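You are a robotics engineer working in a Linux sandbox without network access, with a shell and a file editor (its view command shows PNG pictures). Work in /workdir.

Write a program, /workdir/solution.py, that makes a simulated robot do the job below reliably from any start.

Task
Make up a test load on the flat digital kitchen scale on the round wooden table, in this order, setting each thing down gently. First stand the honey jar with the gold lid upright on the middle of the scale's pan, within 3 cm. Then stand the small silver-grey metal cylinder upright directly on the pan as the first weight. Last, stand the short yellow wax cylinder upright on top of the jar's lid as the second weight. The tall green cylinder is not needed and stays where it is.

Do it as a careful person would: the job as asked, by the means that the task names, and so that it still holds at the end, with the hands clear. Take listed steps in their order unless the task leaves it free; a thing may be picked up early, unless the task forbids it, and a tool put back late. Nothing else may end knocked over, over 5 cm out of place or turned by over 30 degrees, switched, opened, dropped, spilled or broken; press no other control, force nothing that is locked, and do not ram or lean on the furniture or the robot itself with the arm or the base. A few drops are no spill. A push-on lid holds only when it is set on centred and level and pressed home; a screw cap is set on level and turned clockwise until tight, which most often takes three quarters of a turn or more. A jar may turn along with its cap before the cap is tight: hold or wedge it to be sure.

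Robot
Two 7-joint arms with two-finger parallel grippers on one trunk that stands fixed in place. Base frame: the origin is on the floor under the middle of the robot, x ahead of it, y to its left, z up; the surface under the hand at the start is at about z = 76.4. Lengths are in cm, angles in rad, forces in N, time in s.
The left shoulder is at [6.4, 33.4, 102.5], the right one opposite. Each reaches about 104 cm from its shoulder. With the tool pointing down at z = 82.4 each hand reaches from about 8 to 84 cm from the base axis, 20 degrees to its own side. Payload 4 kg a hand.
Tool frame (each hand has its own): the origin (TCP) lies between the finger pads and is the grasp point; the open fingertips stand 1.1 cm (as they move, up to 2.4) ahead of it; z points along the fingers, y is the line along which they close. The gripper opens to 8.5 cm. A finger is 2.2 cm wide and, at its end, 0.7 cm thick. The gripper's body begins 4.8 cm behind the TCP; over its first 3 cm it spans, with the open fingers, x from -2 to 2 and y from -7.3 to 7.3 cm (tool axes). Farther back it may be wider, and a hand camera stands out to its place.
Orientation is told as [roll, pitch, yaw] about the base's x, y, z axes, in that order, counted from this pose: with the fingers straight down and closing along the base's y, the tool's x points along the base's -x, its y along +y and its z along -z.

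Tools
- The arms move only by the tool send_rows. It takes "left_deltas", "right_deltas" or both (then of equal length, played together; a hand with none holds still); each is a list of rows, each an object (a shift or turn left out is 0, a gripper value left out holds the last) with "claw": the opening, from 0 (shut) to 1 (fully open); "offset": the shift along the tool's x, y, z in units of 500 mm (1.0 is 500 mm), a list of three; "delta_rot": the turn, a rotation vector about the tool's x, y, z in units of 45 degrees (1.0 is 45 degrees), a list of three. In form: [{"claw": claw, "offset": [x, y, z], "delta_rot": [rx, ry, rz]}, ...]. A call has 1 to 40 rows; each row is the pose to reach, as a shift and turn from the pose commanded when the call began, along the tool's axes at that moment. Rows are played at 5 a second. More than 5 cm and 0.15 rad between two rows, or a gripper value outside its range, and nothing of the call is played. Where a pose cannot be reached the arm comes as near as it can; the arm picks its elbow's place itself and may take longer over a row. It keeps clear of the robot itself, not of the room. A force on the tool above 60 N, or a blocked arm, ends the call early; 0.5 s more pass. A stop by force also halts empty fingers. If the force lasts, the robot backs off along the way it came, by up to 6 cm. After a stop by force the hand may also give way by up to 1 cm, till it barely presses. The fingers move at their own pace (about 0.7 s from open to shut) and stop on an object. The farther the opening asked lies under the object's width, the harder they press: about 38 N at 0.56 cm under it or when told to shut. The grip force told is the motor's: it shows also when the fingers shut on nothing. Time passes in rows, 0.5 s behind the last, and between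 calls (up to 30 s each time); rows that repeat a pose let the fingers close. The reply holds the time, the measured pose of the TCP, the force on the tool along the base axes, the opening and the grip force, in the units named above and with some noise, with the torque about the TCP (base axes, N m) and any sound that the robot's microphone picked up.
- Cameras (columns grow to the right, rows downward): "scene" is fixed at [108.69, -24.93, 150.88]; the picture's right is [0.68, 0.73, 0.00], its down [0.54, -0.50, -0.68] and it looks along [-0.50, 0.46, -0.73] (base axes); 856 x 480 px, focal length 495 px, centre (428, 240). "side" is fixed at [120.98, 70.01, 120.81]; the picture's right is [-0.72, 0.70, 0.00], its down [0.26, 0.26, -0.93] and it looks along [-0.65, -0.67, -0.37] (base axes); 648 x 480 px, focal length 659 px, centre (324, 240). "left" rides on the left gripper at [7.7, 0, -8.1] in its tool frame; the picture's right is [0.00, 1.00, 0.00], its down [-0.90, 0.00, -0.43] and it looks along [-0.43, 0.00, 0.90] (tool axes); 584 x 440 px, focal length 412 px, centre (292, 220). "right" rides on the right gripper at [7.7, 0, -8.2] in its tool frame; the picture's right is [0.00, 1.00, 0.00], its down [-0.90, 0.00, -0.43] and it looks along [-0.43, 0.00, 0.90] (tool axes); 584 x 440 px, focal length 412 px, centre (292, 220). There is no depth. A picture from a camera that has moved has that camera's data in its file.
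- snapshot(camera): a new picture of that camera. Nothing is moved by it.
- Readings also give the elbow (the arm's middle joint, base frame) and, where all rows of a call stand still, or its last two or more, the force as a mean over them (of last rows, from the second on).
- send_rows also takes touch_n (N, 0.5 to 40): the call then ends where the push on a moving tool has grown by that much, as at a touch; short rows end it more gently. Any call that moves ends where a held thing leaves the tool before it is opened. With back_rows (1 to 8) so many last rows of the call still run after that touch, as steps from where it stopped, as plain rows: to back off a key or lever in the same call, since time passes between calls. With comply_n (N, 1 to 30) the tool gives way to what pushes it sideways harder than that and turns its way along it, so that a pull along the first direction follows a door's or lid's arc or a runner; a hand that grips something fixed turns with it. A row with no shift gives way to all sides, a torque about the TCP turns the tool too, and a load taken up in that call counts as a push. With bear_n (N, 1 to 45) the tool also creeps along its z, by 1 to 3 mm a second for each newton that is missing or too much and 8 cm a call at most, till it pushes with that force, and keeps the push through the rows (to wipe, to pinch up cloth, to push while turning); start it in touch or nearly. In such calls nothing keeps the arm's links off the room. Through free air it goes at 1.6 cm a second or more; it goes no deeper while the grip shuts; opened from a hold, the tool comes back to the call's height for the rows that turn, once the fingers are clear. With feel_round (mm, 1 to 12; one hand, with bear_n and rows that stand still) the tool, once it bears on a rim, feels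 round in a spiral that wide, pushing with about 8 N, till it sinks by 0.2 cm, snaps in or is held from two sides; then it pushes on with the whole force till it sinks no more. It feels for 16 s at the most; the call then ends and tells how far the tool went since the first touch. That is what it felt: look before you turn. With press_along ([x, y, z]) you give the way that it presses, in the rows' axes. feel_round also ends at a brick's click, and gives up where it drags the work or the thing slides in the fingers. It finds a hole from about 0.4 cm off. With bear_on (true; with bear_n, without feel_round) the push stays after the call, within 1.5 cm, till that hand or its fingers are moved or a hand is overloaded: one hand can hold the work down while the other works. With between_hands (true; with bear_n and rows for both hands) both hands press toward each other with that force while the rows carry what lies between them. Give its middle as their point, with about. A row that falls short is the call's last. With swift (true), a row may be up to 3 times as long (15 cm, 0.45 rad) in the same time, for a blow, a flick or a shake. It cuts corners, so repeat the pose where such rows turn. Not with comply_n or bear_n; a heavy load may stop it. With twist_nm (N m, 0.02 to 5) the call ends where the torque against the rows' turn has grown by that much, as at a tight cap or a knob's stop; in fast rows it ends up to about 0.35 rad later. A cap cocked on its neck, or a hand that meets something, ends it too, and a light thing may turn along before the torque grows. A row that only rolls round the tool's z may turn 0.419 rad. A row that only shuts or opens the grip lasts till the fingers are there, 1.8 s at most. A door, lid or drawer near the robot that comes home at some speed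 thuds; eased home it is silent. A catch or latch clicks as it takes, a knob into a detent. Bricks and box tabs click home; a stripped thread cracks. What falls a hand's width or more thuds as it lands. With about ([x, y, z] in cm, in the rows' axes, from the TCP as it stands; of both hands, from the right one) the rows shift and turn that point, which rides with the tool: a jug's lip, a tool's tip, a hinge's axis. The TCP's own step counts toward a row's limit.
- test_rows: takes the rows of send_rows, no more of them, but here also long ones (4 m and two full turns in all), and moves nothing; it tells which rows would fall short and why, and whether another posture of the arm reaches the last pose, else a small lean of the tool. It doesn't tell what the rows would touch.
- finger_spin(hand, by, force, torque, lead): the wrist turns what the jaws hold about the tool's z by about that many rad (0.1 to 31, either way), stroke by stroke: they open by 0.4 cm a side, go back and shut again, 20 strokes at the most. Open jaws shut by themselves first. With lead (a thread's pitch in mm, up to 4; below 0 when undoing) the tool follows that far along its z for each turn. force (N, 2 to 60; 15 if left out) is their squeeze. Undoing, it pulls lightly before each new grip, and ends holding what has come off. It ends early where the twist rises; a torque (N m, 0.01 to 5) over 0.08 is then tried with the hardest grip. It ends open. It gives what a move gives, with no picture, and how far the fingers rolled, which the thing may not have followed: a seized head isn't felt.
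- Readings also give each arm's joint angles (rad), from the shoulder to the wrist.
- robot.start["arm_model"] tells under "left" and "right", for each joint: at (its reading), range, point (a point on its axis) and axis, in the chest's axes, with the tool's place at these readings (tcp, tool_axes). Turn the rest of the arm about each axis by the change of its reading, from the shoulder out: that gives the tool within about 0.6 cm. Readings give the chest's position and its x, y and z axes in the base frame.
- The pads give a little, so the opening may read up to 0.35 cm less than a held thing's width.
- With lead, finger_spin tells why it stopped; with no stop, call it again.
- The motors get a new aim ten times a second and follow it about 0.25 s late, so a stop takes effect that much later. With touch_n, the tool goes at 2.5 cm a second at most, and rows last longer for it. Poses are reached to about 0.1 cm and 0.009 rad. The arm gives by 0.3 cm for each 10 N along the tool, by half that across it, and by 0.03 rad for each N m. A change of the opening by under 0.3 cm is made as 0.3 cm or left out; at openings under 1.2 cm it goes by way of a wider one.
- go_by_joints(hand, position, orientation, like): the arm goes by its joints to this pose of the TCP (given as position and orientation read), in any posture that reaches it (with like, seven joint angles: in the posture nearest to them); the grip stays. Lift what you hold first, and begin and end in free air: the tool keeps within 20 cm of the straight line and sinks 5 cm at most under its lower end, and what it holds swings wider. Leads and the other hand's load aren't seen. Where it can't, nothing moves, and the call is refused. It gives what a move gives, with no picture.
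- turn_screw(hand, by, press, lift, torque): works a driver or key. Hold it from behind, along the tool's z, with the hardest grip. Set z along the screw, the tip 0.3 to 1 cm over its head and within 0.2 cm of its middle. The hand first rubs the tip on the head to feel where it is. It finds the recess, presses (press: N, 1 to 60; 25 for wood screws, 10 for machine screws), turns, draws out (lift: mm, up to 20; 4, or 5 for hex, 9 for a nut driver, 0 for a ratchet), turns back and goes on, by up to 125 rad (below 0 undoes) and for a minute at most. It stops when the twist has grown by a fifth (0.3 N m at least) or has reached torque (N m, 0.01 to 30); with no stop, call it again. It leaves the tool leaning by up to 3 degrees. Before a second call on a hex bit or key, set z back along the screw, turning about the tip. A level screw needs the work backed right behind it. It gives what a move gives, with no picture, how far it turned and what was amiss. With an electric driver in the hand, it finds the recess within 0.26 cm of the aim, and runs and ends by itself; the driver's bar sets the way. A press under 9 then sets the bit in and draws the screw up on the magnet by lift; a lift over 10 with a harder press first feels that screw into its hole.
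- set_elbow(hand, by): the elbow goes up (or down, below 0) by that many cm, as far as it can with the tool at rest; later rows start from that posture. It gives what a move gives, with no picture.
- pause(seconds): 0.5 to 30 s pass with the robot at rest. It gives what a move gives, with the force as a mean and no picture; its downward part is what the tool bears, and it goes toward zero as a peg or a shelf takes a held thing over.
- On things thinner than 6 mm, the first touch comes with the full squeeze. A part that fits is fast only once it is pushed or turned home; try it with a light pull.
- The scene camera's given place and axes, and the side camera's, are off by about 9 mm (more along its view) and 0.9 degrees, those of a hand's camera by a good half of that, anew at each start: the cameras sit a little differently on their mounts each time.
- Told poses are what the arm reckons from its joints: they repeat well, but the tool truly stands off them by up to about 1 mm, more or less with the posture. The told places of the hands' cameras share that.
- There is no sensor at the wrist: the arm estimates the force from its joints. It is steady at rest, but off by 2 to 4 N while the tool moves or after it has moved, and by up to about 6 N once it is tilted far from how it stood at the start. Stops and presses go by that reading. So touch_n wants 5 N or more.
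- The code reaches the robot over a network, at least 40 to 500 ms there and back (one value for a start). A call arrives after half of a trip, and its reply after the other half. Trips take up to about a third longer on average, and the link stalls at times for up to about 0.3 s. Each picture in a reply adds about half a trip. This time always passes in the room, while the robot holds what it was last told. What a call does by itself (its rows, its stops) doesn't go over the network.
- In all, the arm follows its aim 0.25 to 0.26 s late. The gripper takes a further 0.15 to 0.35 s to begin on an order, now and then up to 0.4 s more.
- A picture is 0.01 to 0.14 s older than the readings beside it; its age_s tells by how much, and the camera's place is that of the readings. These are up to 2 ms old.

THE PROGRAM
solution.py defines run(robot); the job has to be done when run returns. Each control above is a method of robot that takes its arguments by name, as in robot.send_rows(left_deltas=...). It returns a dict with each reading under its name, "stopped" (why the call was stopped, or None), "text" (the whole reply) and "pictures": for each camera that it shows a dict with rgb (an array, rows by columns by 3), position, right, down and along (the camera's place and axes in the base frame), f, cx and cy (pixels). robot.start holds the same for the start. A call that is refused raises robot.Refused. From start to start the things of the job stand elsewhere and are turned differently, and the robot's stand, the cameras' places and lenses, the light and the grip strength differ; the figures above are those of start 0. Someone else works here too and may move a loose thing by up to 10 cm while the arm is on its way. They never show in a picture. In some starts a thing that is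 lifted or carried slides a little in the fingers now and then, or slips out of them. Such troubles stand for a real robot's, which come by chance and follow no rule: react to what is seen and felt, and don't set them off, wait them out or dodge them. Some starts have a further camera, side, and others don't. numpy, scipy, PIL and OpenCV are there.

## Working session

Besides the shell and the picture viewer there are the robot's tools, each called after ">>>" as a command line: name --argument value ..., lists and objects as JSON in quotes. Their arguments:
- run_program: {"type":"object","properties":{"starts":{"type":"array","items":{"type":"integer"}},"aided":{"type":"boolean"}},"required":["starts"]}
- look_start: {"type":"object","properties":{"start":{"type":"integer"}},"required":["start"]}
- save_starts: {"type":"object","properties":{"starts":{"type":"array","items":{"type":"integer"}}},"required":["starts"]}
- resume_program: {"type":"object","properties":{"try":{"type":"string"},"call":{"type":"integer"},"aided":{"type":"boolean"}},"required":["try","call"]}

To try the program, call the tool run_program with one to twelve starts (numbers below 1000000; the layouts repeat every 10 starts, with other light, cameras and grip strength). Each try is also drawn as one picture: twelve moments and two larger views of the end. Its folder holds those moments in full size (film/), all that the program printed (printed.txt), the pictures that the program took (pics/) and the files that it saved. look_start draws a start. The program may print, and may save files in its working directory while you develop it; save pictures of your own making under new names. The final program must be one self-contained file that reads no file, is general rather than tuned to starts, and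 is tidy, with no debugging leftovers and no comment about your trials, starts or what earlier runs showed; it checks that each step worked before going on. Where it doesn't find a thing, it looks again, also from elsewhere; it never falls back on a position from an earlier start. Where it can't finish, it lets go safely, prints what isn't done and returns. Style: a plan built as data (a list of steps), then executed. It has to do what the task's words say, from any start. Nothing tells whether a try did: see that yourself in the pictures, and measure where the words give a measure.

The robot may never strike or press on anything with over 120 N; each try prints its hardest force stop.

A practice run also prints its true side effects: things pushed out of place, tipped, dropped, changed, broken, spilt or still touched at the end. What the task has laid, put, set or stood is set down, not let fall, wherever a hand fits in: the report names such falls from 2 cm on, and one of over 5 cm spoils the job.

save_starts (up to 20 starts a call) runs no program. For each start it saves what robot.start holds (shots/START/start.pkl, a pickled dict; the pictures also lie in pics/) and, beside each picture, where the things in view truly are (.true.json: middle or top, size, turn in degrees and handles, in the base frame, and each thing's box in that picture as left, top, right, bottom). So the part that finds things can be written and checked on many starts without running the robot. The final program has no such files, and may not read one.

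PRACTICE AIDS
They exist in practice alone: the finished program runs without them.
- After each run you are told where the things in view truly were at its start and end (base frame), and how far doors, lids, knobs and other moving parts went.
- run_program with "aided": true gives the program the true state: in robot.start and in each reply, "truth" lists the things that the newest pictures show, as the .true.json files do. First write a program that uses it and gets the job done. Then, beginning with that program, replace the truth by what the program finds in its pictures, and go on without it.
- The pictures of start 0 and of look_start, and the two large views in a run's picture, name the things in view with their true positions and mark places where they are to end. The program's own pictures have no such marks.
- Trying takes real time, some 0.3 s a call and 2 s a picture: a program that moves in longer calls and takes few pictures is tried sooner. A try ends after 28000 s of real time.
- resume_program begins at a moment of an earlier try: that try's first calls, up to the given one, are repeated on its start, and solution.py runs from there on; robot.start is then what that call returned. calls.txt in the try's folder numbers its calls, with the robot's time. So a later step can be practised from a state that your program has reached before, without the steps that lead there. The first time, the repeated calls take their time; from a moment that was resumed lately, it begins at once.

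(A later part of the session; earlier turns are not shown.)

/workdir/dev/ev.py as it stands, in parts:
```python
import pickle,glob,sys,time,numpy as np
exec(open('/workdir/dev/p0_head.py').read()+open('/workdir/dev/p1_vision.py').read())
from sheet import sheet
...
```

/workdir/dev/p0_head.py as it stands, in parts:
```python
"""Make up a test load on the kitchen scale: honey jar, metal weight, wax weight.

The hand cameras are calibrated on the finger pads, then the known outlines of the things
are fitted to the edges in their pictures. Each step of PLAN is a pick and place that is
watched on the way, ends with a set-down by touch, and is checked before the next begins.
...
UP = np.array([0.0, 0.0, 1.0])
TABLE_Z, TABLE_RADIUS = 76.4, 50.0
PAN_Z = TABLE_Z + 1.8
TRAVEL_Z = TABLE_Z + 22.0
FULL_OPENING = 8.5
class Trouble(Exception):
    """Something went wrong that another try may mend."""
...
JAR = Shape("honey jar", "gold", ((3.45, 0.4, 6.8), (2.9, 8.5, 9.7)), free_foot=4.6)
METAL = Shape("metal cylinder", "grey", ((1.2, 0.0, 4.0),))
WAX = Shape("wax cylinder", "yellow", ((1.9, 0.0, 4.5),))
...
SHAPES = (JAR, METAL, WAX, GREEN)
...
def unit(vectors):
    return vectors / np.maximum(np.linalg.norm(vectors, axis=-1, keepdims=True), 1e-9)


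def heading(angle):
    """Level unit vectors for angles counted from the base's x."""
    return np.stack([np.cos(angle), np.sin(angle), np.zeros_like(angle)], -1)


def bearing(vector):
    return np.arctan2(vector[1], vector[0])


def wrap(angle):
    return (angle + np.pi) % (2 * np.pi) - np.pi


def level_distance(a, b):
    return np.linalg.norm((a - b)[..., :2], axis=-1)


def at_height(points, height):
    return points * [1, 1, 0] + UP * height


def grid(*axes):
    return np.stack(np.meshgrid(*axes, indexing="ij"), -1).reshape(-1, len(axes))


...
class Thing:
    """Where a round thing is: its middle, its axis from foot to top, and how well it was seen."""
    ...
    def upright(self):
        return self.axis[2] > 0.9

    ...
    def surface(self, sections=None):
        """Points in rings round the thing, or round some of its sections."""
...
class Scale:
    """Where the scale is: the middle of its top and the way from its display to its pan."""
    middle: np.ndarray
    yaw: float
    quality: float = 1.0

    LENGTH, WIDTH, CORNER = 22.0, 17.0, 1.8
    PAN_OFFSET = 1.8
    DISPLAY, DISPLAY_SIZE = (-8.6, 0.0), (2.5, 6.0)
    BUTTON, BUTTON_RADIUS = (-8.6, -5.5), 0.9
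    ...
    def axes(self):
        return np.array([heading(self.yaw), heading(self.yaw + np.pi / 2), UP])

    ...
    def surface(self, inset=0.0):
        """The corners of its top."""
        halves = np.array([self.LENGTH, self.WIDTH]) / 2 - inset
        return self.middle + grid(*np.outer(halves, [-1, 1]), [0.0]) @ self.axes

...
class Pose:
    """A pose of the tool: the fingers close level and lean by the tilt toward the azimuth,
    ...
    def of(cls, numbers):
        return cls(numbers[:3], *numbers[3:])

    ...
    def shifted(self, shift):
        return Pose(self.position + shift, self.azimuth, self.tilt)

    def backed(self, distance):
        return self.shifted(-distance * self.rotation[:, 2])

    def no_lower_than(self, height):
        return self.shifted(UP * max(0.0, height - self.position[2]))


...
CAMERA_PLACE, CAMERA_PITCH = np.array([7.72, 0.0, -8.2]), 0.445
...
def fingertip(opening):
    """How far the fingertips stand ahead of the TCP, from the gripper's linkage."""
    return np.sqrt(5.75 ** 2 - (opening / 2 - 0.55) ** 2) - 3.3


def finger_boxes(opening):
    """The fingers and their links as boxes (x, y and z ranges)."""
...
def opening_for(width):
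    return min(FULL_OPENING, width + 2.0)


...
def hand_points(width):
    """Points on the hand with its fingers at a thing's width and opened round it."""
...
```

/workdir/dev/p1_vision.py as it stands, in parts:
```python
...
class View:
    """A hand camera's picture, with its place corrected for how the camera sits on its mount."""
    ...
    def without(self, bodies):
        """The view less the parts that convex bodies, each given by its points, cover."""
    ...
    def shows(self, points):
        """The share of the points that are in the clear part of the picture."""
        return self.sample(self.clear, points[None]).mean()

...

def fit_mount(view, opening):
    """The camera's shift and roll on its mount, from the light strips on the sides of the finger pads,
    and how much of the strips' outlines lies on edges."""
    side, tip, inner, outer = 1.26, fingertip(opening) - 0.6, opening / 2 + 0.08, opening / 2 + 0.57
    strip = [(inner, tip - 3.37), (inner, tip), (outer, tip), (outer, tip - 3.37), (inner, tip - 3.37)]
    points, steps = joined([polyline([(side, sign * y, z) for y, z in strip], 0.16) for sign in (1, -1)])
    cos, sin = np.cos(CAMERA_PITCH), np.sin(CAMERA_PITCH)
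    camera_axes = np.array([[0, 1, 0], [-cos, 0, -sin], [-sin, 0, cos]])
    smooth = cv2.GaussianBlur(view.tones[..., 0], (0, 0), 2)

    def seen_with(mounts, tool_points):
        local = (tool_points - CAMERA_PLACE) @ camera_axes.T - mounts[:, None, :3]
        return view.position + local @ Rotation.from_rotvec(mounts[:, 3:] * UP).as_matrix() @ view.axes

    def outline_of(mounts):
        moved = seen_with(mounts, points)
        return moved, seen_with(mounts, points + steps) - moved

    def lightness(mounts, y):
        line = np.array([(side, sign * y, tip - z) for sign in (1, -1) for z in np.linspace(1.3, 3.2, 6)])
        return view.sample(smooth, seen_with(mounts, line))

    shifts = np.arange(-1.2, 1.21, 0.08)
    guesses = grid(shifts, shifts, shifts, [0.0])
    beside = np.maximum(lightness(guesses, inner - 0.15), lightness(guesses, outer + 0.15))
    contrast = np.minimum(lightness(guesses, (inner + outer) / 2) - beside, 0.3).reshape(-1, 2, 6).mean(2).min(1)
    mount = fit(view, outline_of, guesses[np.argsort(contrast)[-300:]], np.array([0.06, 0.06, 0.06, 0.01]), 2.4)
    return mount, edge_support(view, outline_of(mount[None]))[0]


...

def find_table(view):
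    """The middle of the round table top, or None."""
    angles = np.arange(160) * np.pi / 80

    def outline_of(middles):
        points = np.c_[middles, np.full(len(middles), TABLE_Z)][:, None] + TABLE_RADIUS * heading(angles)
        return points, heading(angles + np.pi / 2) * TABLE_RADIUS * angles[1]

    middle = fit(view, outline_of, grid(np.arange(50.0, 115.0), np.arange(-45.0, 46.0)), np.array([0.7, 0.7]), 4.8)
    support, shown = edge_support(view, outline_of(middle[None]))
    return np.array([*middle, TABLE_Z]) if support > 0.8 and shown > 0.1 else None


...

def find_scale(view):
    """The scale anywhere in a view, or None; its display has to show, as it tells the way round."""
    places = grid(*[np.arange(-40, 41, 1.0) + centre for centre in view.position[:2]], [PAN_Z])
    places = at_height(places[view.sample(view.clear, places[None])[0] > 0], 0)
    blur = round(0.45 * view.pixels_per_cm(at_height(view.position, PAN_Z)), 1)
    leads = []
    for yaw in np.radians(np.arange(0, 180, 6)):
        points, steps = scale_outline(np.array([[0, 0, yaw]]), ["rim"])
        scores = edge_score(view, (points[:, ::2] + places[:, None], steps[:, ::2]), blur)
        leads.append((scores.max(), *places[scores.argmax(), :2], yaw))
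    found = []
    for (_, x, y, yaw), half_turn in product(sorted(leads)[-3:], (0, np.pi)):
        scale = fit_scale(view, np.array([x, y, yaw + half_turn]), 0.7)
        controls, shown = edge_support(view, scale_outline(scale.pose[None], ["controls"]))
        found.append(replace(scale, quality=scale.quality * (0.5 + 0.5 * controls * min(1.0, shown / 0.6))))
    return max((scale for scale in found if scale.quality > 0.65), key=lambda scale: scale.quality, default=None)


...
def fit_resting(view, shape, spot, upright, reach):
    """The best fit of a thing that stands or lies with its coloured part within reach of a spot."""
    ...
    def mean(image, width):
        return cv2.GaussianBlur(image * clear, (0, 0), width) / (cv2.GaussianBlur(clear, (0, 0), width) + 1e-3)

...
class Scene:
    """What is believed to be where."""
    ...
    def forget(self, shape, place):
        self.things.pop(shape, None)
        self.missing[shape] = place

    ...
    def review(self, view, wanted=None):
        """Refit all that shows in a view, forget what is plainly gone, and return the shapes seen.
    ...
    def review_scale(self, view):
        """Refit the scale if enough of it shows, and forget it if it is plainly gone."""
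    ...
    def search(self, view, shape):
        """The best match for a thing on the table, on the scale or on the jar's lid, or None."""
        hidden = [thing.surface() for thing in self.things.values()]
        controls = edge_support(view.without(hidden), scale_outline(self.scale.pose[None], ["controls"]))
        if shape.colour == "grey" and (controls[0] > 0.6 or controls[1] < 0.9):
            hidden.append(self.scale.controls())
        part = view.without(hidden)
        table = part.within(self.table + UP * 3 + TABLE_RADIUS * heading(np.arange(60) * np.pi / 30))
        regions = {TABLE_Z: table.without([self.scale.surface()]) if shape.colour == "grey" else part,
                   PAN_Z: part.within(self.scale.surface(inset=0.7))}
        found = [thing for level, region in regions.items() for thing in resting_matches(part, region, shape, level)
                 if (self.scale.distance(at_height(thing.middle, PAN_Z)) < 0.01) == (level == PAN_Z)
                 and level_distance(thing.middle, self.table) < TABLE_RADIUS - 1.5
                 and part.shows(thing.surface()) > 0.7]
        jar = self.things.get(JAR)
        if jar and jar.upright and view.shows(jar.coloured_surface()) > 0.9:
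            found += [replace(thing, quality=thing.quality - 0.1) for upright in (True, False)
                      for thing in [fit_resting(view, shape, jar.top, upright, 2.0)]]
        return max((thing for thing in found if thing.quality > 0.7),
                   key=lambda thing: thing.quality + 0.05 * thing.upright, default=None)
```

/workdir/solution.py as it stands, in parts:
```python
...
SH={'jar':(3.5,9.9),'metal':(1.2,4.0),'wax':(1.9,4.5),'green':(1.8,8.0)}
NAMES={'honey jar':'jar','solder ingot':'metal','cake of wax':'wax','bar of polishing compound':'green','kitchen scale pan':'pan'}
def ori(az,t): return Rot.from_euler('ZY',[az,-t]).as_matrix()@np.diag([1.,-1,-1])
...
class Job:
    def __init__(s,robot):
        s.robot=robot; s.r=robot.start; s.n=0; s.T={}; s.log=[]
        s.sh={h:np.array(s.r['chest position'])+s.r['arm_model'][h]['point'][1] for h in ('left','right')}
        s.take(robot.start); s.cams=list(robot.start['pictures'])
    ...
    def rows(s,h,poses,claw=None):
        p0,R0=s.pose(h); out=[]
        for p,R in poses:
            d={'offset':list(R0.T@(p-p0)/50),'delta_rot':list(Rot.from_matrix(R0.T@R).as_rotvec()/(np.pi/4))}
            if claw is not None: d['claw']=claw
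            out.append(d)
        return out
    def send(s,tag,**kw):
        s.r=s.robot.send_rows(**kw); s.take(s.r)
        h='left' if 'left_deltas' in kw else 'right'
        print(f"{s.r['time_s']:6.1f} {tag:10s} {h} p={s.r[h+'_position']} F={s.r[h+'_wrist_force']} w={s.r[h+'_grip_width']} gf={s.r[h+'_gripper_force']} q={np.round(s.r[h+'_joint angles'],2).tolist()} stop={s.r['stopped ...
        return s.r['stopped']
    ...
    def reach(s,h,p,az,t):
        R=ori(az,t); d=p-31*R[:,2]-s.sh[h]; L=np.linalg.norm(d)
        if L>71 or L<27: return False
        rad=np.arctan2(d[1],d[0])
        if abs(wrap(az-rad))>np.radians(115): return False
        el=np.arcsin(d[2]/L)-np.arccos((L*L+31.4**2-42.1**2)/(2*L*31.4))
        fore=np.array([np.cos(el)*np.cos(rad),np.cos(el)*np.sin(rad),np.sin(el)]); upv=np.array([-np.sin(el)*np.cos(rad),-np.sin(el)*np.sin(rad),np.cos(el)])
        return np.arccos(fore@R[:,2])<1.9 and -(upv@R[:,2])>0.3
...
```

```bash
cd /workdir/dev; python3 - <<'E'
s=open('p1_vision.py').read()
old=s[s.index("        jar = self.things.get(JAR)\n        if jar and"):s.index("        return max((thing for thing in found if thing.quality > 0.7)")]
s=s.replace(old,'''        jar = self.things.get(JAR)
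        # From straight above, the rings of the bare lid would pass for a cylinder on it.
        if jar and jar.upright and view.shows(jar.surface()) > 0.9 and unit(view.position - jar.top)[2] < 0.93:
            found += [fit_resting(view, shape, jar.top, upright, 2.0) for upright in (True, False)]
''')
open('p1_vision.py','w').write(s)
E
cat > p2_arm.py <<'E'


# ---------------------------------------------------------------- an arm

class Arm:
    """One arm with its gripper and camera."""

    UPPER_ARM, FOREARM, HAND = 42.1, 31.4, 31.0
    FREE_PACE = np.array([4.5, 4.5, 4.5, 0.14, 0.14])       # the most per row, as a pose's numbers
    LOADED_PACE = np.array([2.0, 2.0, 1.0, 0.1, 0.1])

    def __init__(self, robot, side):
        self.robot, self.side, self.readings = robot, side, robot.start
        model = robot.start["arm_model"][side]
        self.shoulder = np.add(robot.start["chest position"], model["point"][1])
        outward = np.sign(self.shoulder[1])
        self.rest = Pose(np.array([45.0, 48.0 * outward, 112.0]), 0.3 * outward, 0.2)
        # The last joint tells which way round the hand has come to its azimuth.
        self.near_azimuth = self.radial(self.position) + model["at"][6] * np.sign(model["axis"][6][2])
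        self.mount = np.zeros(4)
        self.out_of_reach = []

    @property
    def position(self):
        return np.array(self.readings[f"{self.side}_position"])

    @property
    def rotation(self):
        return Rotation.from_euler("xyz", self.readings[f"{self.side}_orientation"]).as_matrix() * [-1, 1, -1]

    @property
    def opening(self):
        return self.readings[f"{self.side}_grip_width"]

    @property
    def pose(self):
        _, across, fingers = self.rotation.T
        azimuth = self.near_azimuth + wrap(bearing(across) + np.pi / 2 - self.near_azimuth)
        return Pose(self.position, azimuth, np.arctan2(fingers @ heading(azimuth), -fingers[2]))

    def radial(self, point):
        return bearing(point - self.shoulder)

    def reaches(self, pose):
        """Whether the arm gets to a pose with its elbow up and its wrist bent downward."""
        fingers = pose.rotation[:, 2]
        wrist = pose.position - self.HAND * fingers
        span, radial = np.linalg.norm(wrist - self.shoulder), self.radial(wrist)
        if not 27 < span < 71 or abs(pose.azimuth - radial) > 2.0:
            return False
        if any((np.abs(pose.numbers - missed.numbers) < [8, 8, 8, 0.3, 0.15]).all() for missed in self.out_of_reach):
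            return False
        slope = np.arcsin((wrist - self.shoulder)[2] / span) - np.arccos(
            (span ** 2 + self.FOREARM ** 2 - self.UPPER_ARM ** 2) / (2 * span * self.FOREARM))
        along = np.cos(slope) * heading(radial) + np.sin(slope) * UP
        under = np.sin(slope) * heading(radial) - np.cos(slope) * UP
        return along @ fingers > np.cos(1.9) and under @ fingers > 0.3

    def send(self, poses, opening=None, touch=None):
        """Play one row for each pose; returns why the call stopped early, if it did."""
        position, rotation = self.position, self.rotation
        claw = {} if opening is None else {"claw": opening / FULL_OPENING}
        rows = [{"offset": ((pose.position - position) @ rotation / 50).tolist(),
                 "delta_rot": (Rotation.from_matrix(rotation.T @ pose.rotation).as_rotvec() * 4 / np.pi).tolist(),
                 **claw} for pose in poses]
        self.near_azimuth = (poses[0].azimuth + poses[-1].azimuth) / 2
        self.readings = self.robot.send_rows(**{f"{self.side}_deltas": rows}, **({"touch_n": touch} if touch else {}))
        return self.readings["stopped"]

    def move(self, *waypoints, pace=FREE_PACE, opening=None, touch=None):
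        """Go through the waypoints, easing in and out."""
        numbers = np.array([pose.numbers for pose in (self.pose, *waypoints)])
        marks = np.r_[0, np.cumsum(np.linalg.norm(np.diff(numbers, axis=0) / pace, axis=1) + 1e-6)]
        calls = int(np.ceil(marks[-1] / 26))
        shares = np.linspace(0, 1, 1 + max(2, int(np.ceil(1.5 * marks[-1] / calls))))[1:]
        for call in range(calls):
            at = (call + shares ** 2 * (3 - 2 * shares)) * marks[-1] / calls
            rows = np.transpose([np.interp(at, marks, column) for column in numbers.T])
            stopped = self.send([Pose.of(row) for row in rows], opening, touch)
            if stopped:
                raise Trouble(f"the {self.side} arm stopped: {stopped}")

    def expect_at(self, pose):
        if (np.abs(self.pose.numbers - pose.numbers) > [0.7, 0.7, 0.7, 0.07, 0.07]).any():
            self.out_of_reach.append(pose)
            raise Trouble(f"the {self.side} arm fell short")

    def travel(self, pose, opening=FULL_OPENING):
        """Rise clear of everything on the table and go to a pose, or to above it if it is lower."""
        if self.position[2] < TRAVEL_Z - 1:
            self.move(self.pose.no_lower_than(TRAVEL_Z))
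        self.move(pose.no_lower_than(TRAVEL_Z), opening=opening)

    def park(self):
        if np.linalg.norm(self.position - self.rest.position) > 2 or abs(self.pose.azimuth - self.rest.azimuth) > 0.2:
            self.travel(self.rest)

    def sink(self, lowest):
        """Go down slowly till the hand or its load bears on something, and return the height there."""
        while self.position[2] > lowest + 0.2:
            pose = self.pose
            depths = np.arange(0.15, pose.position[2] - lowest + 0.15, 0.15)[:40]
            stopped = self.send([pose.shifted(-UP * depth) for depth in depths], touch=6)
            if stopped and "force" in stopped:
                return self.position[2]
            if stopped or self.position[2] > pose.position[2] - depths[-1] / 2:
                raise Trouble(f"the {self.side} arm stopped: {stopped or 'it gets no lower'}")
        raise Trouble("nothing bears the load")

    def grip(self, opening):
        self.readings = self.robot.send_rows(**{f"{self.side}_deltas": [{"claw": opening / FULL_OPENING}]})

    def holds(self, width):
        return abs(self.opening - width) < 0.35 * width

    def picture(self):
        return self.robot.snapshot(camera=self.side)["pictures"][self.side]

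    def look(self):
        """A new view, less the fingers."""
        fingers = [self.pose.points(grid(*box)) for box in finger_boxes(self.opening)]
        return View(self.picture(), self.mount).without(fingers)

    def calibrate(self):
        """Find how the camera sits on its mount; another opening and background are tried if need be."""
        results = []
        for opening, tilt in ((5.4, 0.2), (6.4, 0.5), (4.6, 0.35)):
            self.travel(replace(self.rest, tilt=tilt), opening)
            self.grip(opening)
            results.append(fit_mount(View(self.picture(), np.zeros(4)), self.opening))
            if results[-1][1] > 0.85:
                break
        self.mount = max(results, key=lambda result: result[1])[0]
E
cat > p3_plan.py <<'E'


# ---------------------------------------------------------------- choosing grips and ways

HOVER, LEAD_IN = 4.0, 5.0       # a load comes in this high over its place and from this far behind it
APPROACH = (10.0, 4.5, 0.0)     # the hand looks at these distances from a thing that it goes to grip


@dataclass(frozen=True, eq=False)
class Grip:
    """A way to hold a thing: the arm, the resting thing and the tool's pose round it."""
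    arm: Arm
    thing: Thing
    azimuth: float
    tilt: float

    @cached_property
    def endwise(self):
        """Whether the fingers close on the flat ends."""
        return abs(self.thing.axis @ heading(self.azimuth + np.pi / 2)) > 0.7

    @property
    def width(self):
        return self.thing.shape.height if self.endwise else 2 * self.thing.shape.radius

    @cached_property
    def pose(self):
        thing, shape = self.thing, self.thing.shape
        pose = Pose(thing.middle, self.azimuth, self.tilt)
        tips = grid((-1.1, 1.1), [0.0], [fingertip(self.width)]) @ pose.rotation.T
        if not self.endwise:
            pose = pose.shifted(thing.axis * (shape.free_foot - (tips @ thing.axis).min() - shape.height / 2))
        if not thing.upright:
            tips_clear = 0.5 - tips[:, 2].min() - shape.radius
            palm_clear = shape.radius + 0.4 - 4.8 * np.cos(self.tilt) + 2.0 * abs(np.sin(self.tilt))
            pose = pose.shifted(UP * max(tips_clear, palm_clear))
        return pose

    @property
    def standing_tilt(self):
        """The tool's tilt at which the thing stands upright."""
        return self.tilt + np.arctan2(self.thing.axis @ heading(self.azimuth), self.thing.axis[2])

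    def following(self, thing):
        """The same grip on the thing as it was seen anew."""
        turn = 0.0 if thing.upright else wrap(bearing(thing.axis) - bearing(self.thing.axis))
        return replace(self, thing=thing, azimuth=self.azimuth + turn)

    def thing_at(self, pose):
        """The held thing when the tool is at a pose."""
        turn = pose.rotation @ self.pose.rotation.T
        return Thing(self.thing.shape, pose.position + turn @ (self.thing.middle - self.pose.position),
                     turn @ self.thing.axis)

    def pose_on(self, spot, azimuth, tilt):
        """The tool's pose that rests the held thing on a spot."""
        pose = Pose(spot, azimuth, tilt)
        return pose.shifted(spot - self.thing_at(pose).spot)


def lead_in(pose):
    return pose.shifted(UP * HOVER - heading(pose.azimuth) * LEAD_IN)


def merit(arm, pose, width, bodies, through):
    """How good a pose is to grip or let go at, the way there and back included; -inf where it won't do."""
    poses = [pose, pose.backed(4.5), pose.backed(10.0), *through]
    if not all(arm.reaches(each) for each in [*poses, pose.shifted(UP * 10)]):
        return -np.inf
    points = np.vstack([each.points(hand_points(width)) for each in poses])
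    gaps = np.array([body.distance(points).min() if level_distance(body.middle, pose.position) < 40 else np.inf
                     for body in bodies])
    if min(gaps.min(), points[:, 2].min() - TABLE_Z) < 0.3:
        return -np.inf
    return (-0.5 * (np.maximum(2.5 - gaps, 0) ** 2).sum() - 0.4 * abs(pose.azimuth - arm.radial(pose.position))
            - 0.75 * abs(pose.tilt - 0.35) - 0.01 * np.linalg.norm(pose.position - arm.shoulder))


def grips_on(arm, thing):
    """All the grips worth considering; a plain cylinder that lies may be stood on either end."""
    radial = arm.radial(thing.middle)
    if thing.upright:
        return [Grip(arm, thing, radial + turn, tilt)
                for turn in np.radians(np.arange(-96, 97, 12)) for tilt in np.radians([0, 10, 20, 30, 40, 50])]
    things = [thing] if thing.shape is JAR else [thing, replace(thing, axis=-thing.axis)]
    grips = [Grip(arm, each, radial + wrap(bearing(thing.axis) + quarter * np.pi / 2 - radial), tilt)
             for each in things for quarter in range(4) for tilt in np.radians([-35, -25, 0, 20, 35, 45, 55])]
    return [grip for grip in grips if grip.width < FULL_OPENING - 1]


def best_place(grip, spots, stand, bodies):
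    """The best way to put a held thing down, standing or as it was, as (merit, which spot, pose)."""
    tilt = grip.standing_tilt if stand else grip.tilt
    options = [(-np.inf, None, None)]
    if stand and (grip.endwise or not -0.8 < tilt < 1.15):
        return options[0]
    for (index, spot), turn in product(enumerate(spots), np.radians(np.arange(-96, 97, 16))):
        pose = grip.pose_on(spot, grip.arm.radial(spot) + turn, tilt)
        crowding = min(body.distance(grip.thing_at(pose).surface() + UP * 2).min() for body in bodies)
        if crowding > 0.4:
            through = [pose.shifted(UP * HOVER), lead_in(pose)]
            options.append((merit(grip.arm, pose, grip.width, bodies, through) + min(crowding, 2.0), index, pose))
    return max(options, key=lambda option: option[0])


def best_transfer(arms, thing, spots, stand, bodies):
    """The best way to take a thing to one of the spots as (grip, which spot, pose there), or None."""
    rated = [(merit(arm, grip.pose, grip.width, bodies, [grip.pose.shifted(UP * HOVER)]), grip)
             for arm in arms for grip in grips_on(arm, thing)]
    tried, options = set(), []
    for worth, grip in sorted(rated, key=lambda pair: -pair[0]):
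        kind = (grip.arm, grip.tilt, grip.endwise, round(grip.standing_tilt, 2))
        if worth > -np.inf and kind not in tried:
            tried.add(kind)
            place_worth, index, pose = best_place(grip, spots, stand, bodies)
            if pose is not None:
                options.append((worth + place_worth, grip, index, pose))
    return max(options, key=lambda option: option[0])[1:] if options else None


def free_spots(scene, thing):
    """A few roomy spots on the table, not far from a thing and well within reach."""
    spots = grid(np.arange(42.0, 72.0, 4), np.arange(-44.0, 45.0, 4), [TABLE_Z])
    room = np.min([body.distance(spots + UP) for body in scene.bodies(but=thing.shape)]
                  + [TABLE_RADIUS - level_distance(spots, scene.table)], 0)
    return spots[np.argsort(level_distance(spots, thing.middle) - 6 * np.minimum(room, 12))[:3]]


def carrying_way(grip, start, end, bodies):
    """Waypoints that keep the hand and its load clear of everything and no higher than that takes."""
    load = (grip.thing.surface() - grip.pose.position) @ grip.pose.rotation
    tool_points = np.vstack([hand_points(grip.width), load])
    length = level_distance(end.position, start.position)
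    shares = np.linspace(0, 1, 3 + int(np.linalg.norm((end.numbers - start.numbers) / [1.5, 1.5, 99, 0.12, 0.12])))
    sideways = heading(bearing(end.position - start.position) + np.pi / 2)

    def lowest(pose):
        points = pose.points(tool_points)
        floor = np.full(len(points), TABLE_Z + 3.0)
        for body in bodies:
            near = body.distance(at_height(points, body.middle[2])) < 2.0
            floor[near] = np.maximum(floor[near], body.surface()[:, 2].max() + 2.8)
        return pose.position[2] + (floor - points[:, 2]).max()

    options = []
    for bow in (0.0, 7.0, -7.0, 14.0, -14.0):
        poses = [Pose.of(start.numbers + share * (end.numbers - start.numbers))
                 .shifted(sideways * bow * np.sin(np.pi * share)) for share in shares]
        heights = np.array([lowest(pose) for pose in poses])
        heights[-1] = max(heights[-1], end.position[2])
        heights = (heights - 1.2 * length * np.abs(shares[:, None] - shares)).max(1)
        poses = [replace(pose, position=at_height(pose.position, height)) for pose, height in zip(poses, heights)]
        options.append((heights.mean() + 0.15 * abs(bow) + 10 * np.mean([not grip.arm.reaches(p) for p in poses]), poses))
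    return min(options, key=lambda option: option[0])[1]
E
cat > p4_job.py <<'E'


# ---------------------------------------------------------------- the job

@dataclass(frozen=True)
class Step:
    """Stand a thing on a support, at one of some offsets from its middle (in the scale's axes).
    The step holds while the thing stands within the leeway of that middle, along both axes."""
    words: str
    shape: Shape
    support: Callable
    offsets: tuple
    leeway: float

    def spots(self, scene):
        return self.support(scene) + np.array(self.offsets) @ scene.scale.axes[:2]

    def holds(self, scene):
        thing = scene.things.get(self.shape)
        if thing is None or not thing.upright:
            return False
        offset = scene.scale.axes @ (thing.foot - self.support(scene))
        return (np.abs(offset) < [self.leeway, self.leeway, 0.6]).all()


def pan(scene):
    return scene.scale.pan


def lid(scene):
    return scene.things[JAR].top


PLAN = [
    Step("stand the honey jar on the middle of the pan", JAR, pan, ((0.0, 0.0),), 1.8),
    Step("stand the metal cylinder on the pan", METAL, pan, tuple(product((-4.5, 4.5), repeat=2)), 5.8),
    Step("stand the wax cylinder on the jar's lid", WAX, lid, ((0.0, 0.0),), 1.3),
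]

# Where to look in a search, as (x, y, distance): first from high up, then from closer by.
LOOKOUTS = [(54, 20, 50), (82, 26, 50), (54, -20, 50), (82, -26, 50), (104, -14, 50), (104, 14, 50),
            *[(x, y, 36) for y in (42, 14, -14, -42) for x in (44, 64, 84)]]
MOST_TROUBLES = 14


class Job:
    """Works through a plan with both arms, one at a time."""

    def __init__(self, robot):
        self.robot = robot
        self.arms = [Arm(robot, side) for side in ("left", "right")]
        self.active = None
        self.scene = Scene()
        self.set_by_hand = set()    # shapes that rest where they were set down, not where they fell

    def take(self, arm):
        for other in self.arms:
            if other is not arm:
                other.park()
        self.active = arm
        return arm

    # ---- looking

    def look_at(self, point, distance, slant=0.0, turn=0.0):
        """A view of a point from about the given side: the slant is from above, the turn from the arm's side."""
        options = []
        for arm, lean, swing in product(self.arms, np.arange(0.0, 0.71, 0.14), (turn, turn / 2, 0.0)):
            pose = Pose(point, arm.radial(point) + swing, CAMERA_PITCH + lean)
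            back = np.cos(lean) * UP - np.sin(lean) * heading(pose.azimuth)
            pose = pose.shifted(distance * back - pose.rotation @ CAMERA_PLACE)
            pose = pose.shifted(back * max(0.0, TRAVEL_Z - pose.position[2]) / back[2])
            cost = (abs(lean - slant) + abs(swing - turn) + 0.2 * (arm is not self.active)
                    + 0.015 * np.linalg.norm(point - arm.shoulder))
            if arm.reaches(pose):
                options.append((cost, arm, pose))
        if not options:
            return None
        _, arm, pose = min(options, key=lambda option: option[0])
        self.take(arm).travel(pose)
        return arm.look()

    def find(self, shape, views):
        """A thing as found in one of the views, or None. A doubtful match is looked at from closer by."""
        for view in views:
            thing = self.scene.search(view, shape)
            if thing and not (thing.upright and thing.quality > 0.95):
                closer = self.look_at(thing.middle, 28, slant=0.28 if thing.spot[2] < PAN_Z + 1 else 0.56)
                thing = closer and self.scene.search(closer, shape)
            if thing:
                return thing
        return None

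    def find_missing(self):
        """Search for the table, the scale and each thing whose place is not known."""
        scene = self.scene
        lookout = lru_cache(maxsize=None)(lambda x, y, distance: self.look_at(np.array([x, y, TABLE_Z]), distance))

        def views(first=()):
            return filter(None, (lookout(*where) for where in (*first, *LOOKOUTS)))

        if scene.table is None:
            scene.table = next((table for table in map(find_table, views()) if table is not None), None)
        scene.scale = scene.scale or next(filter(None, map(find_scale, views())), None)
        if scene.table is None or scene.scale is None:
            return
        while scene.missing:
            shape = next(shape for shape in SHAPES if shape in scene.missing)
            last = scene.missing[shape]
            thing = self.find(shape, views([] if last is None else [(*last[:2], 42)]))
            del scene.missing[shape]
            if thing:
                scene.things[shape] = thing

    def inspect(self, shapes):
        """Look at things on the scale aslant, from further sides till each is seen or known to be gone."""
        scene, unseen = self.scene, set(shapes)
        for slant, turn in ((0.42, 0.0), (0.42, 1.2), (0.42, -1.2), (0.14, 0.0)):
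            view = self.look_at(scene.scale.pan + UP * 5, 33, slant, turn)
            if view:
                unseen -= scene.review(view) | set(scene.missing)
                scene.review_scale(view)
            if not unseen or scene.scale is None:
                return
        for shape in unseen:
            scene.forget(shape, scene.things[shape].spot)

    # ---- handling

    def pick_up(self, grip):
        """Go down to a thing, following it by sight, and close the fingers on it; returns the grip taken."""
        scene, arm, shape = self.scene, self.take(grip.arm), grip.thing.shape
        scene.things[shape] = grip.thing
        arm.travel(grip.pose.backed(APPROACH[0]), opening_for(grip.width))
        for distance in APPROACH:
            arm.move(grip.pose.backed(distance), touch=10)
            arm.expect_at(grip.pose.backed(distance))
            scene.review(arm.look(), wanted=shape)
            if scene.missing:
                raise Trouble(f"the {next(iter(scene.missing)).name} is not where it was")
            if distance:
                grip = grip.following(scene.things[shape])
            elif level_distance(scene.things[shape].middle, grip.thing.middle) > 0.9:
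                raise Trouble(f"the {shape.name} has shifted")
        arm.grip(0.0)
        self.set_by_hand.discard(shape)
        scene.forget(shape, grip.thing.spot)
        if abs(arm.opening - grip.width) > 0.7:
            arm.grip(opening_for(grip.width))
            raise Trouble(f"the fingers did not close on the {shape.name}")
        return grip

    def move_load(self, grip, *waypoints):
        grip.arm.move(*waypoints, pace=Arm.LOADED_PACE)
        if not grip.arm.holds(grip.width):
            raise Trouble(f"the {grip.thing.shape.name} slipped out")
        grip.arm.expect_at(waypoints[-1])

    def carry(self, grip, end):
        way = carrying_way(grip, grip.arm.pose, end, self.scene.bodies(but=grip.thing.shape))
        self.move_load(grip, way[0])
        self.move_load(grip, *way[1:], end)

    def look_past_load(self, grip):
        """Check with the load in hand that the scale and the things near it are still in their places."""
        scene, arm, scale = self.scene, grip.arm, self.scene.scale
        load = grip.thing_at(arm.pose)
        view = arm.look().without([load.middle + 1.25 * (load.surface() - load.middle)])
        scene.review(view)
        scene.review_scale(view)
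        if scene.scale is None:
            scene.scale = replace(scale, quality=0.0)
            raise Trouble("the scale is not where it was")
        if len(scene.missing) > 1:
            raise Trouble("something near the scale is not where it was")

    def set_down(self, grip, pose):
        """Lower the load by touch, let go and draw back. A touch that comes early has to repeat itself."""
        arm, height = grip.arm, pose.position[2]
        touches = [height, arm.sink(height - 1.2)]
        while touches[-1] > height + 0.4 and abs(touches[-1] - touches[-2]) > 0.3 and len(touches) < 6:
            arm.move(arm.pose.shifted(UP * 0.6), pace=Arm.LOADED_PACE)
            touches.append(arm.sink(height - 1.2))
        if touches[-1] > height + 2.6:
            raise Trouble(f"something is under the {grip.thing.shape.name}")
        self.let_go(grip, pose)

    def let_go(self, grip, pose):
        thing = grip.thing_at(pose)
        grip.arm.grip(opening_for(grip.width))
        self.scene.things[thing.shape] = thing
        del self.scene.missing[thing.shape]
        self.set_by_hand.add(thing.shape)
        grip.arm.move(grip.arm.pose.backed(8.0), pace=Arm.LOADED_PACE * 1.5)

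    def put_back(self, grip):
        """Set a load down where it came from or, failing that, on whatever is under it."""
        arm = grip.arm
        try:
            self.carry(grip, grip.pose.shifted(UP * HOVER))
            self.set_down(grip, grip.pose)
        except Trouble:
            if arm.holds(grip.width):
                arm.sink(TABLE_Z)
                arm.grip(opening_for(grip.width))

    def transfer(self, grip, place, spot_now):
        """Take a thing to its place, which follows the spot as that is seen on the way."""
        grip = self.pick_up(grip)
        arm, shape = grip.arm, grip.thing.shape
        try:
            self.carry(grip, lead_in(place))
            self.look_past_load(grip)
            place = grip.pose_on(spot_now(), place.azimuth, place.tilt)
            self.move_load(grip, place.shifted(UP * HOVER))
            self.look_past_load(grip)
            self.set_down(grip, place)
        except Trouble:
            if shape in self.scene.missing:
                self.readings_after_rest(arm)
                if arm.holds(grip.width):
                    self.put_back(grip)
                if shape in self.scene.missing:
                    self.scene.forget(shape, arm.position)
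            raise

    def readings_after_rest(self, arm):
        arm.readings = self.robot.pause(seconds=2.0)

    def perform(self, step):
        """Stand the step's thing in its place or, where no grip allows that, move it to a better start."""
        scene = self.scene
        thing, bodies = scene.things[step.shape], scene.bodies(but=step.shape)
        direct = best_transfer(self.arms, thing, step.spots(scene), True, bodies)
        if direct:
            grip, index, place = direct
            self.transfer(grip, place, lambda: step.spots(scene)[index])
            return
        spots = free_spots(scene, thing)
        aside = best_transfer(self.arms, thing, spots, True, bodies) or best_transfer(self.arms, thing, spots, False, bodies)
        if aside is None:
            scene.forget(step.shape, thing.spot)
            raise Trouble(f"no grip is free on the {step.shape.name}")
        grip, index, place = aside
        self.transfer(grip, place, lambda: spots[index])
        raise Trouble(f"the {step.shape.name} was moved aside for a better grip")

    # ---- the plan

    def undone(self, plan):
        """The steps from the first one on that is not seen to hold."""
        for index, step in enumerate(plan):
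            if not (self.scene.scale and step.shape in self.set_by_hand and step.holds(self.scene)):
                return plan[index:]
        return []

    def work_through(self, plan):
        scene, troubles = self.scene, 0
        for arm in self.arms:
            arm.calibrate()
        for _ in range(len(plan) + MOST_TROUBLES):
            try:
                if scene.scale and not scene.scale.quality:
                    scene.scale = None
                self.find_missing()
                steps = self.undone(plan)
                if not steps:
                    return
                if scene.table is None or scene.scale is None or steps[0].shape not in scene.things:
                    print("Not found:", "the scale" if scene.scale is None else f"the {steps[0].shape.name}")
                    return
                print("Next:", steps[0].words)
                self.perform(steps[0])
                self.inspect(self.set_by_hand & set(scene.things))
            except (Trouble, self.robot.Refused) as trouble:
                print("Trouble:", trouble)


def run(robot):
    job = Job(robot)
    job.work_through(PLAN)
    for arm in job.arms:
        arm.park()
    for step in job.undone(PLAN):
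        print("Not done:", step.words)
E
cat > dev_wrap.py <<'E'


# ---- dev-only logging wrapper
_run = run
def run(robot):
    import sys, pickle, time
    out = open('out.txt', 'w', buffering=1); sys.stdout = out
    log = []; state = {'r': robot.start, 'known': {}, 'n': 0}
    N = {'honey jar': 'jar', 'solder ingot': 'metal', 'cake of wax': 'wax', 'bar of polishing compound': 'green', 'kitchen scale pan': 'pan'}
    def who():
        f = sys._getframe(2); names = []
        while f and len(names) < 6:
            n = f.f_code.co_name
            if n not in ('send', 'move', 'picture', '<lambda>', '<genexpr>', 'work_through', 'run', 'perform', 'transfer', 'move_load'): names.append(n)
            if n == 'work_through': break
            f = f.f_back
        return '<'.join(names[:3])
    def truth(r):
        ch = []
        for t in r.get('truth', []):
            k = N.get(t['name'])
            if not k: continue
            c = t.get('centre', t.get('top')); old = state['known'].get(k)
            if old is None or np.abs(np.subtract(c, old.get('centre', old.get('top')))).max() > 0.15 or t.get('tilt') != old.get('tilt'):
                ch.append(f"{k}={c} t{t.get('tilt')}")
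            state['known'][k] = t
        return ' '.join(ch)
    class Proxy:
        start = robot.start; Refused = robot.Refused
        def send_rows(s, **kw):
            r = state['r'] = robot.send_rows(**kw); h = 'left' if 'left_deltas' in kw else 'right'; state['n'] += 1
            print(f"  #{state['n']} {r['time_s']:6.1f} {who():32s} {h[0]} n={len(kw[h+'_deltas'])} p={r[h+'_position']} F={r[h+'_wrist_force']} w={r[h+'_grip_width']} q={np.round(r[h+'_joint angles'],1).tolist()} {r['stopped'] or ''}")
            return r
        def pause(s, **kw):
            r = state['r'] = robot.pause(**kw); state['n'] += 1; return r
        def snapshot(s, camera):
            r = robot.snapshot(camera=camera); state['n'] += 1; w = who()
            print(f"  #{state['n']} PIC{len(log)} {w} {camera} {truth(r)}")
            log.append(dict(tag=w, cam=camera, pic=r['pictures'][camera], known=dict(state['known']), r={k: v for k, v in state['r'].items() if k not in ('pictures', 'text', 'truth', 'arm_model')}))
            return r
    def spy(name):
        f = globals()[name]
        def g(*a, **k):
            t0 = time.time(); x = f(*a, **k); dt = time.time() - t0
            if name == 'refit': print(f"      refit {x.shape.name} {x.middle.round(2)} ax={x.axis.round(2)} q={x.quality:.2f}")
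            elif name == 'fit_mount': print(f"      mount {x[0].round(3)} q={x[1]:.2f}")
            elif name == 'best_transfer': print(f"      plan {dt:.1f}s", x and (x[0].arm.side, x[0].pose.numbers.round(2), x[1], x[2].numbers.round(2)))
            elif name == 'find_table': print('      table', x)
            elif name == 'find_scale': print('      scale', x and (x.pan.round(2), round(x.yaw, 3), round(x.quality, 2)))
            return x
        globals()[name] = g
    for name in ('refit', 'fit_mount', 'best_transfer', 'find_table', 'find_scale'): spy(name)
    _search, _rs = Scene.search, Scene.review_scale
    def search(s, v, sh):
        x = _search(s, v, sh); print('      search', sh.name, x and (x.middle.round(2), x.axis.round(2), round(x.quality, 2))); return x
    def rs(s, v):
        a = s.scale; x = _rs(s, v)
        if s.scale is not a: print('      rescale', s.scale and (s.scale.pan.round(2), round(s.scale.quality, 2)))
        return x
    Scene.search, Scene.review_scale = search, rs
    try: globals().get('scenario', _run)(Proxy())
    except BaseException:
        import traceback; traceback.print_exc(file=out); raise
    finally: pickle.dump(log, open('log.pkl', 'wb'))
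E
cat > build.sh <<'E'
#!/bin/bash
# build.sh [dev [scenario.py]]
cd /workdir/dev
cat p0_head.py p1_vision.py p2_arm.py p3_plan.py p4_job.py > ../solution.py
[ "$1" = dev ] && cat dev_wrap.py $2 >> ../solution.py
python3 -m py_compile ../solution.py && wc -l ../solution.py
E
chmod +x build.sh; ./build.sh dev; head -3 p1_vision.py; tail -3 p0_head.py
```

```text
1263 ../solution.py

# ---------------------------------------------------------------- pictures


    fingers = finger_boxes(width)[::4] + finger_boxes(opening_for(width))
    return np.vstack([shell(box, 1.2) for box in fingers] + [shell(box, 2.4) for box in HAND_BOXES])
```

>>> run_program --starts '[3,6]' --aided true

```text
start 3: the program ran to its end; ended at 137 s after 58 calls; force stops 0; side effects: none; picture: runs/006_start3/film.png
truly, at the start (base frame, cm): honey jar middle [94.1, 27.4, 81.2], turned -109.0 degrees; kitchen scale pan top [74.6, 0.0, 78.2], turned -90.0 degrees; solder ingot middle [72.4, -38.9, 78.4], turned 157.0 degrees; cake of wax middle [66.2, -27.5, 78.6], turned 106.0 degrees; lid middle [94.1, 27.4, 85.6], turned -109.0 degrees; kitchen scale tare button middle [64.2, -5.5, 78.3], slid to -0.0 (shut 0.0, open 0.2)
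truly, at the end (base frame, cm): honey jar middle [94.1, 27.4, 81.2], turned -109.0 degrees; kitchen scale pan top [74.6, 0.0, 78.2], turned -90.0 degrees; solder ingot middle [72.4, -38.9, 78.4], turned 157.0 degrees; cake of wax middle [66.2, -27.5, 78.6], turned 106.0 degrees; lid middle [94.1, 27.4, 85.6], turned -109.0 degrees
truly, parts that move: kitchen scale tare button slides from 0 (shut) to 2 (open) mm: -0 at the start, -0 to -0 on the way, -0 at the end

start 6: the program ran to its end; ended at 182 s after 75 calls; force stops 0; side effects: none; picture: runs/006_start6/film.png
truly, at the start (base frame, cm): honey jar middle [68.2, 25.7, 81.2], turned 151.0 degrees; kitchen scale pan top [61.8, 8.8, 78.2], turned -90.0 degrees; solder ingot middle [57.2, -25.9, 78.4], turned -38.0 degrees; cake of wax middle [76.8, 7.1, 78.6], turned -11.0 degrees; lid middle [68.2, 25.7, 85.6], turned 151.0 degrees; kitchen scale tare button middle [51.4, 3.3, 78.3], slid to -0.0 (shut 0.0, open 0.2); kitchen scale middle [60.0, 8.8, 77.3], turned -90.0 degrees; bar of polishing compound middle [78.0, 21.8, 80.4], turned -90.0 degrees
truly, at the end (base frame, cm): honey jar middle [61.5, 8.9, 83.0], turned 139.0 degrees; kitchen scale pan top [61.8, 8.8, 78.2], turned -90.0 degrees; solder ingot middle [57.1, 4.3, 80.2], turned -8.0 degrees; cake of wax middle [61.4, 8.9, 90.4], turned 2.0 degrees; lid middle [61.5, 8.9, 87.4], turned 139.0 degrees
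truly, parts that move: kitchen scale tare button slides from 0 (shut) to 2 (open) mm: -0 at the start, -0 to -0 on the way, -0 at the end
```

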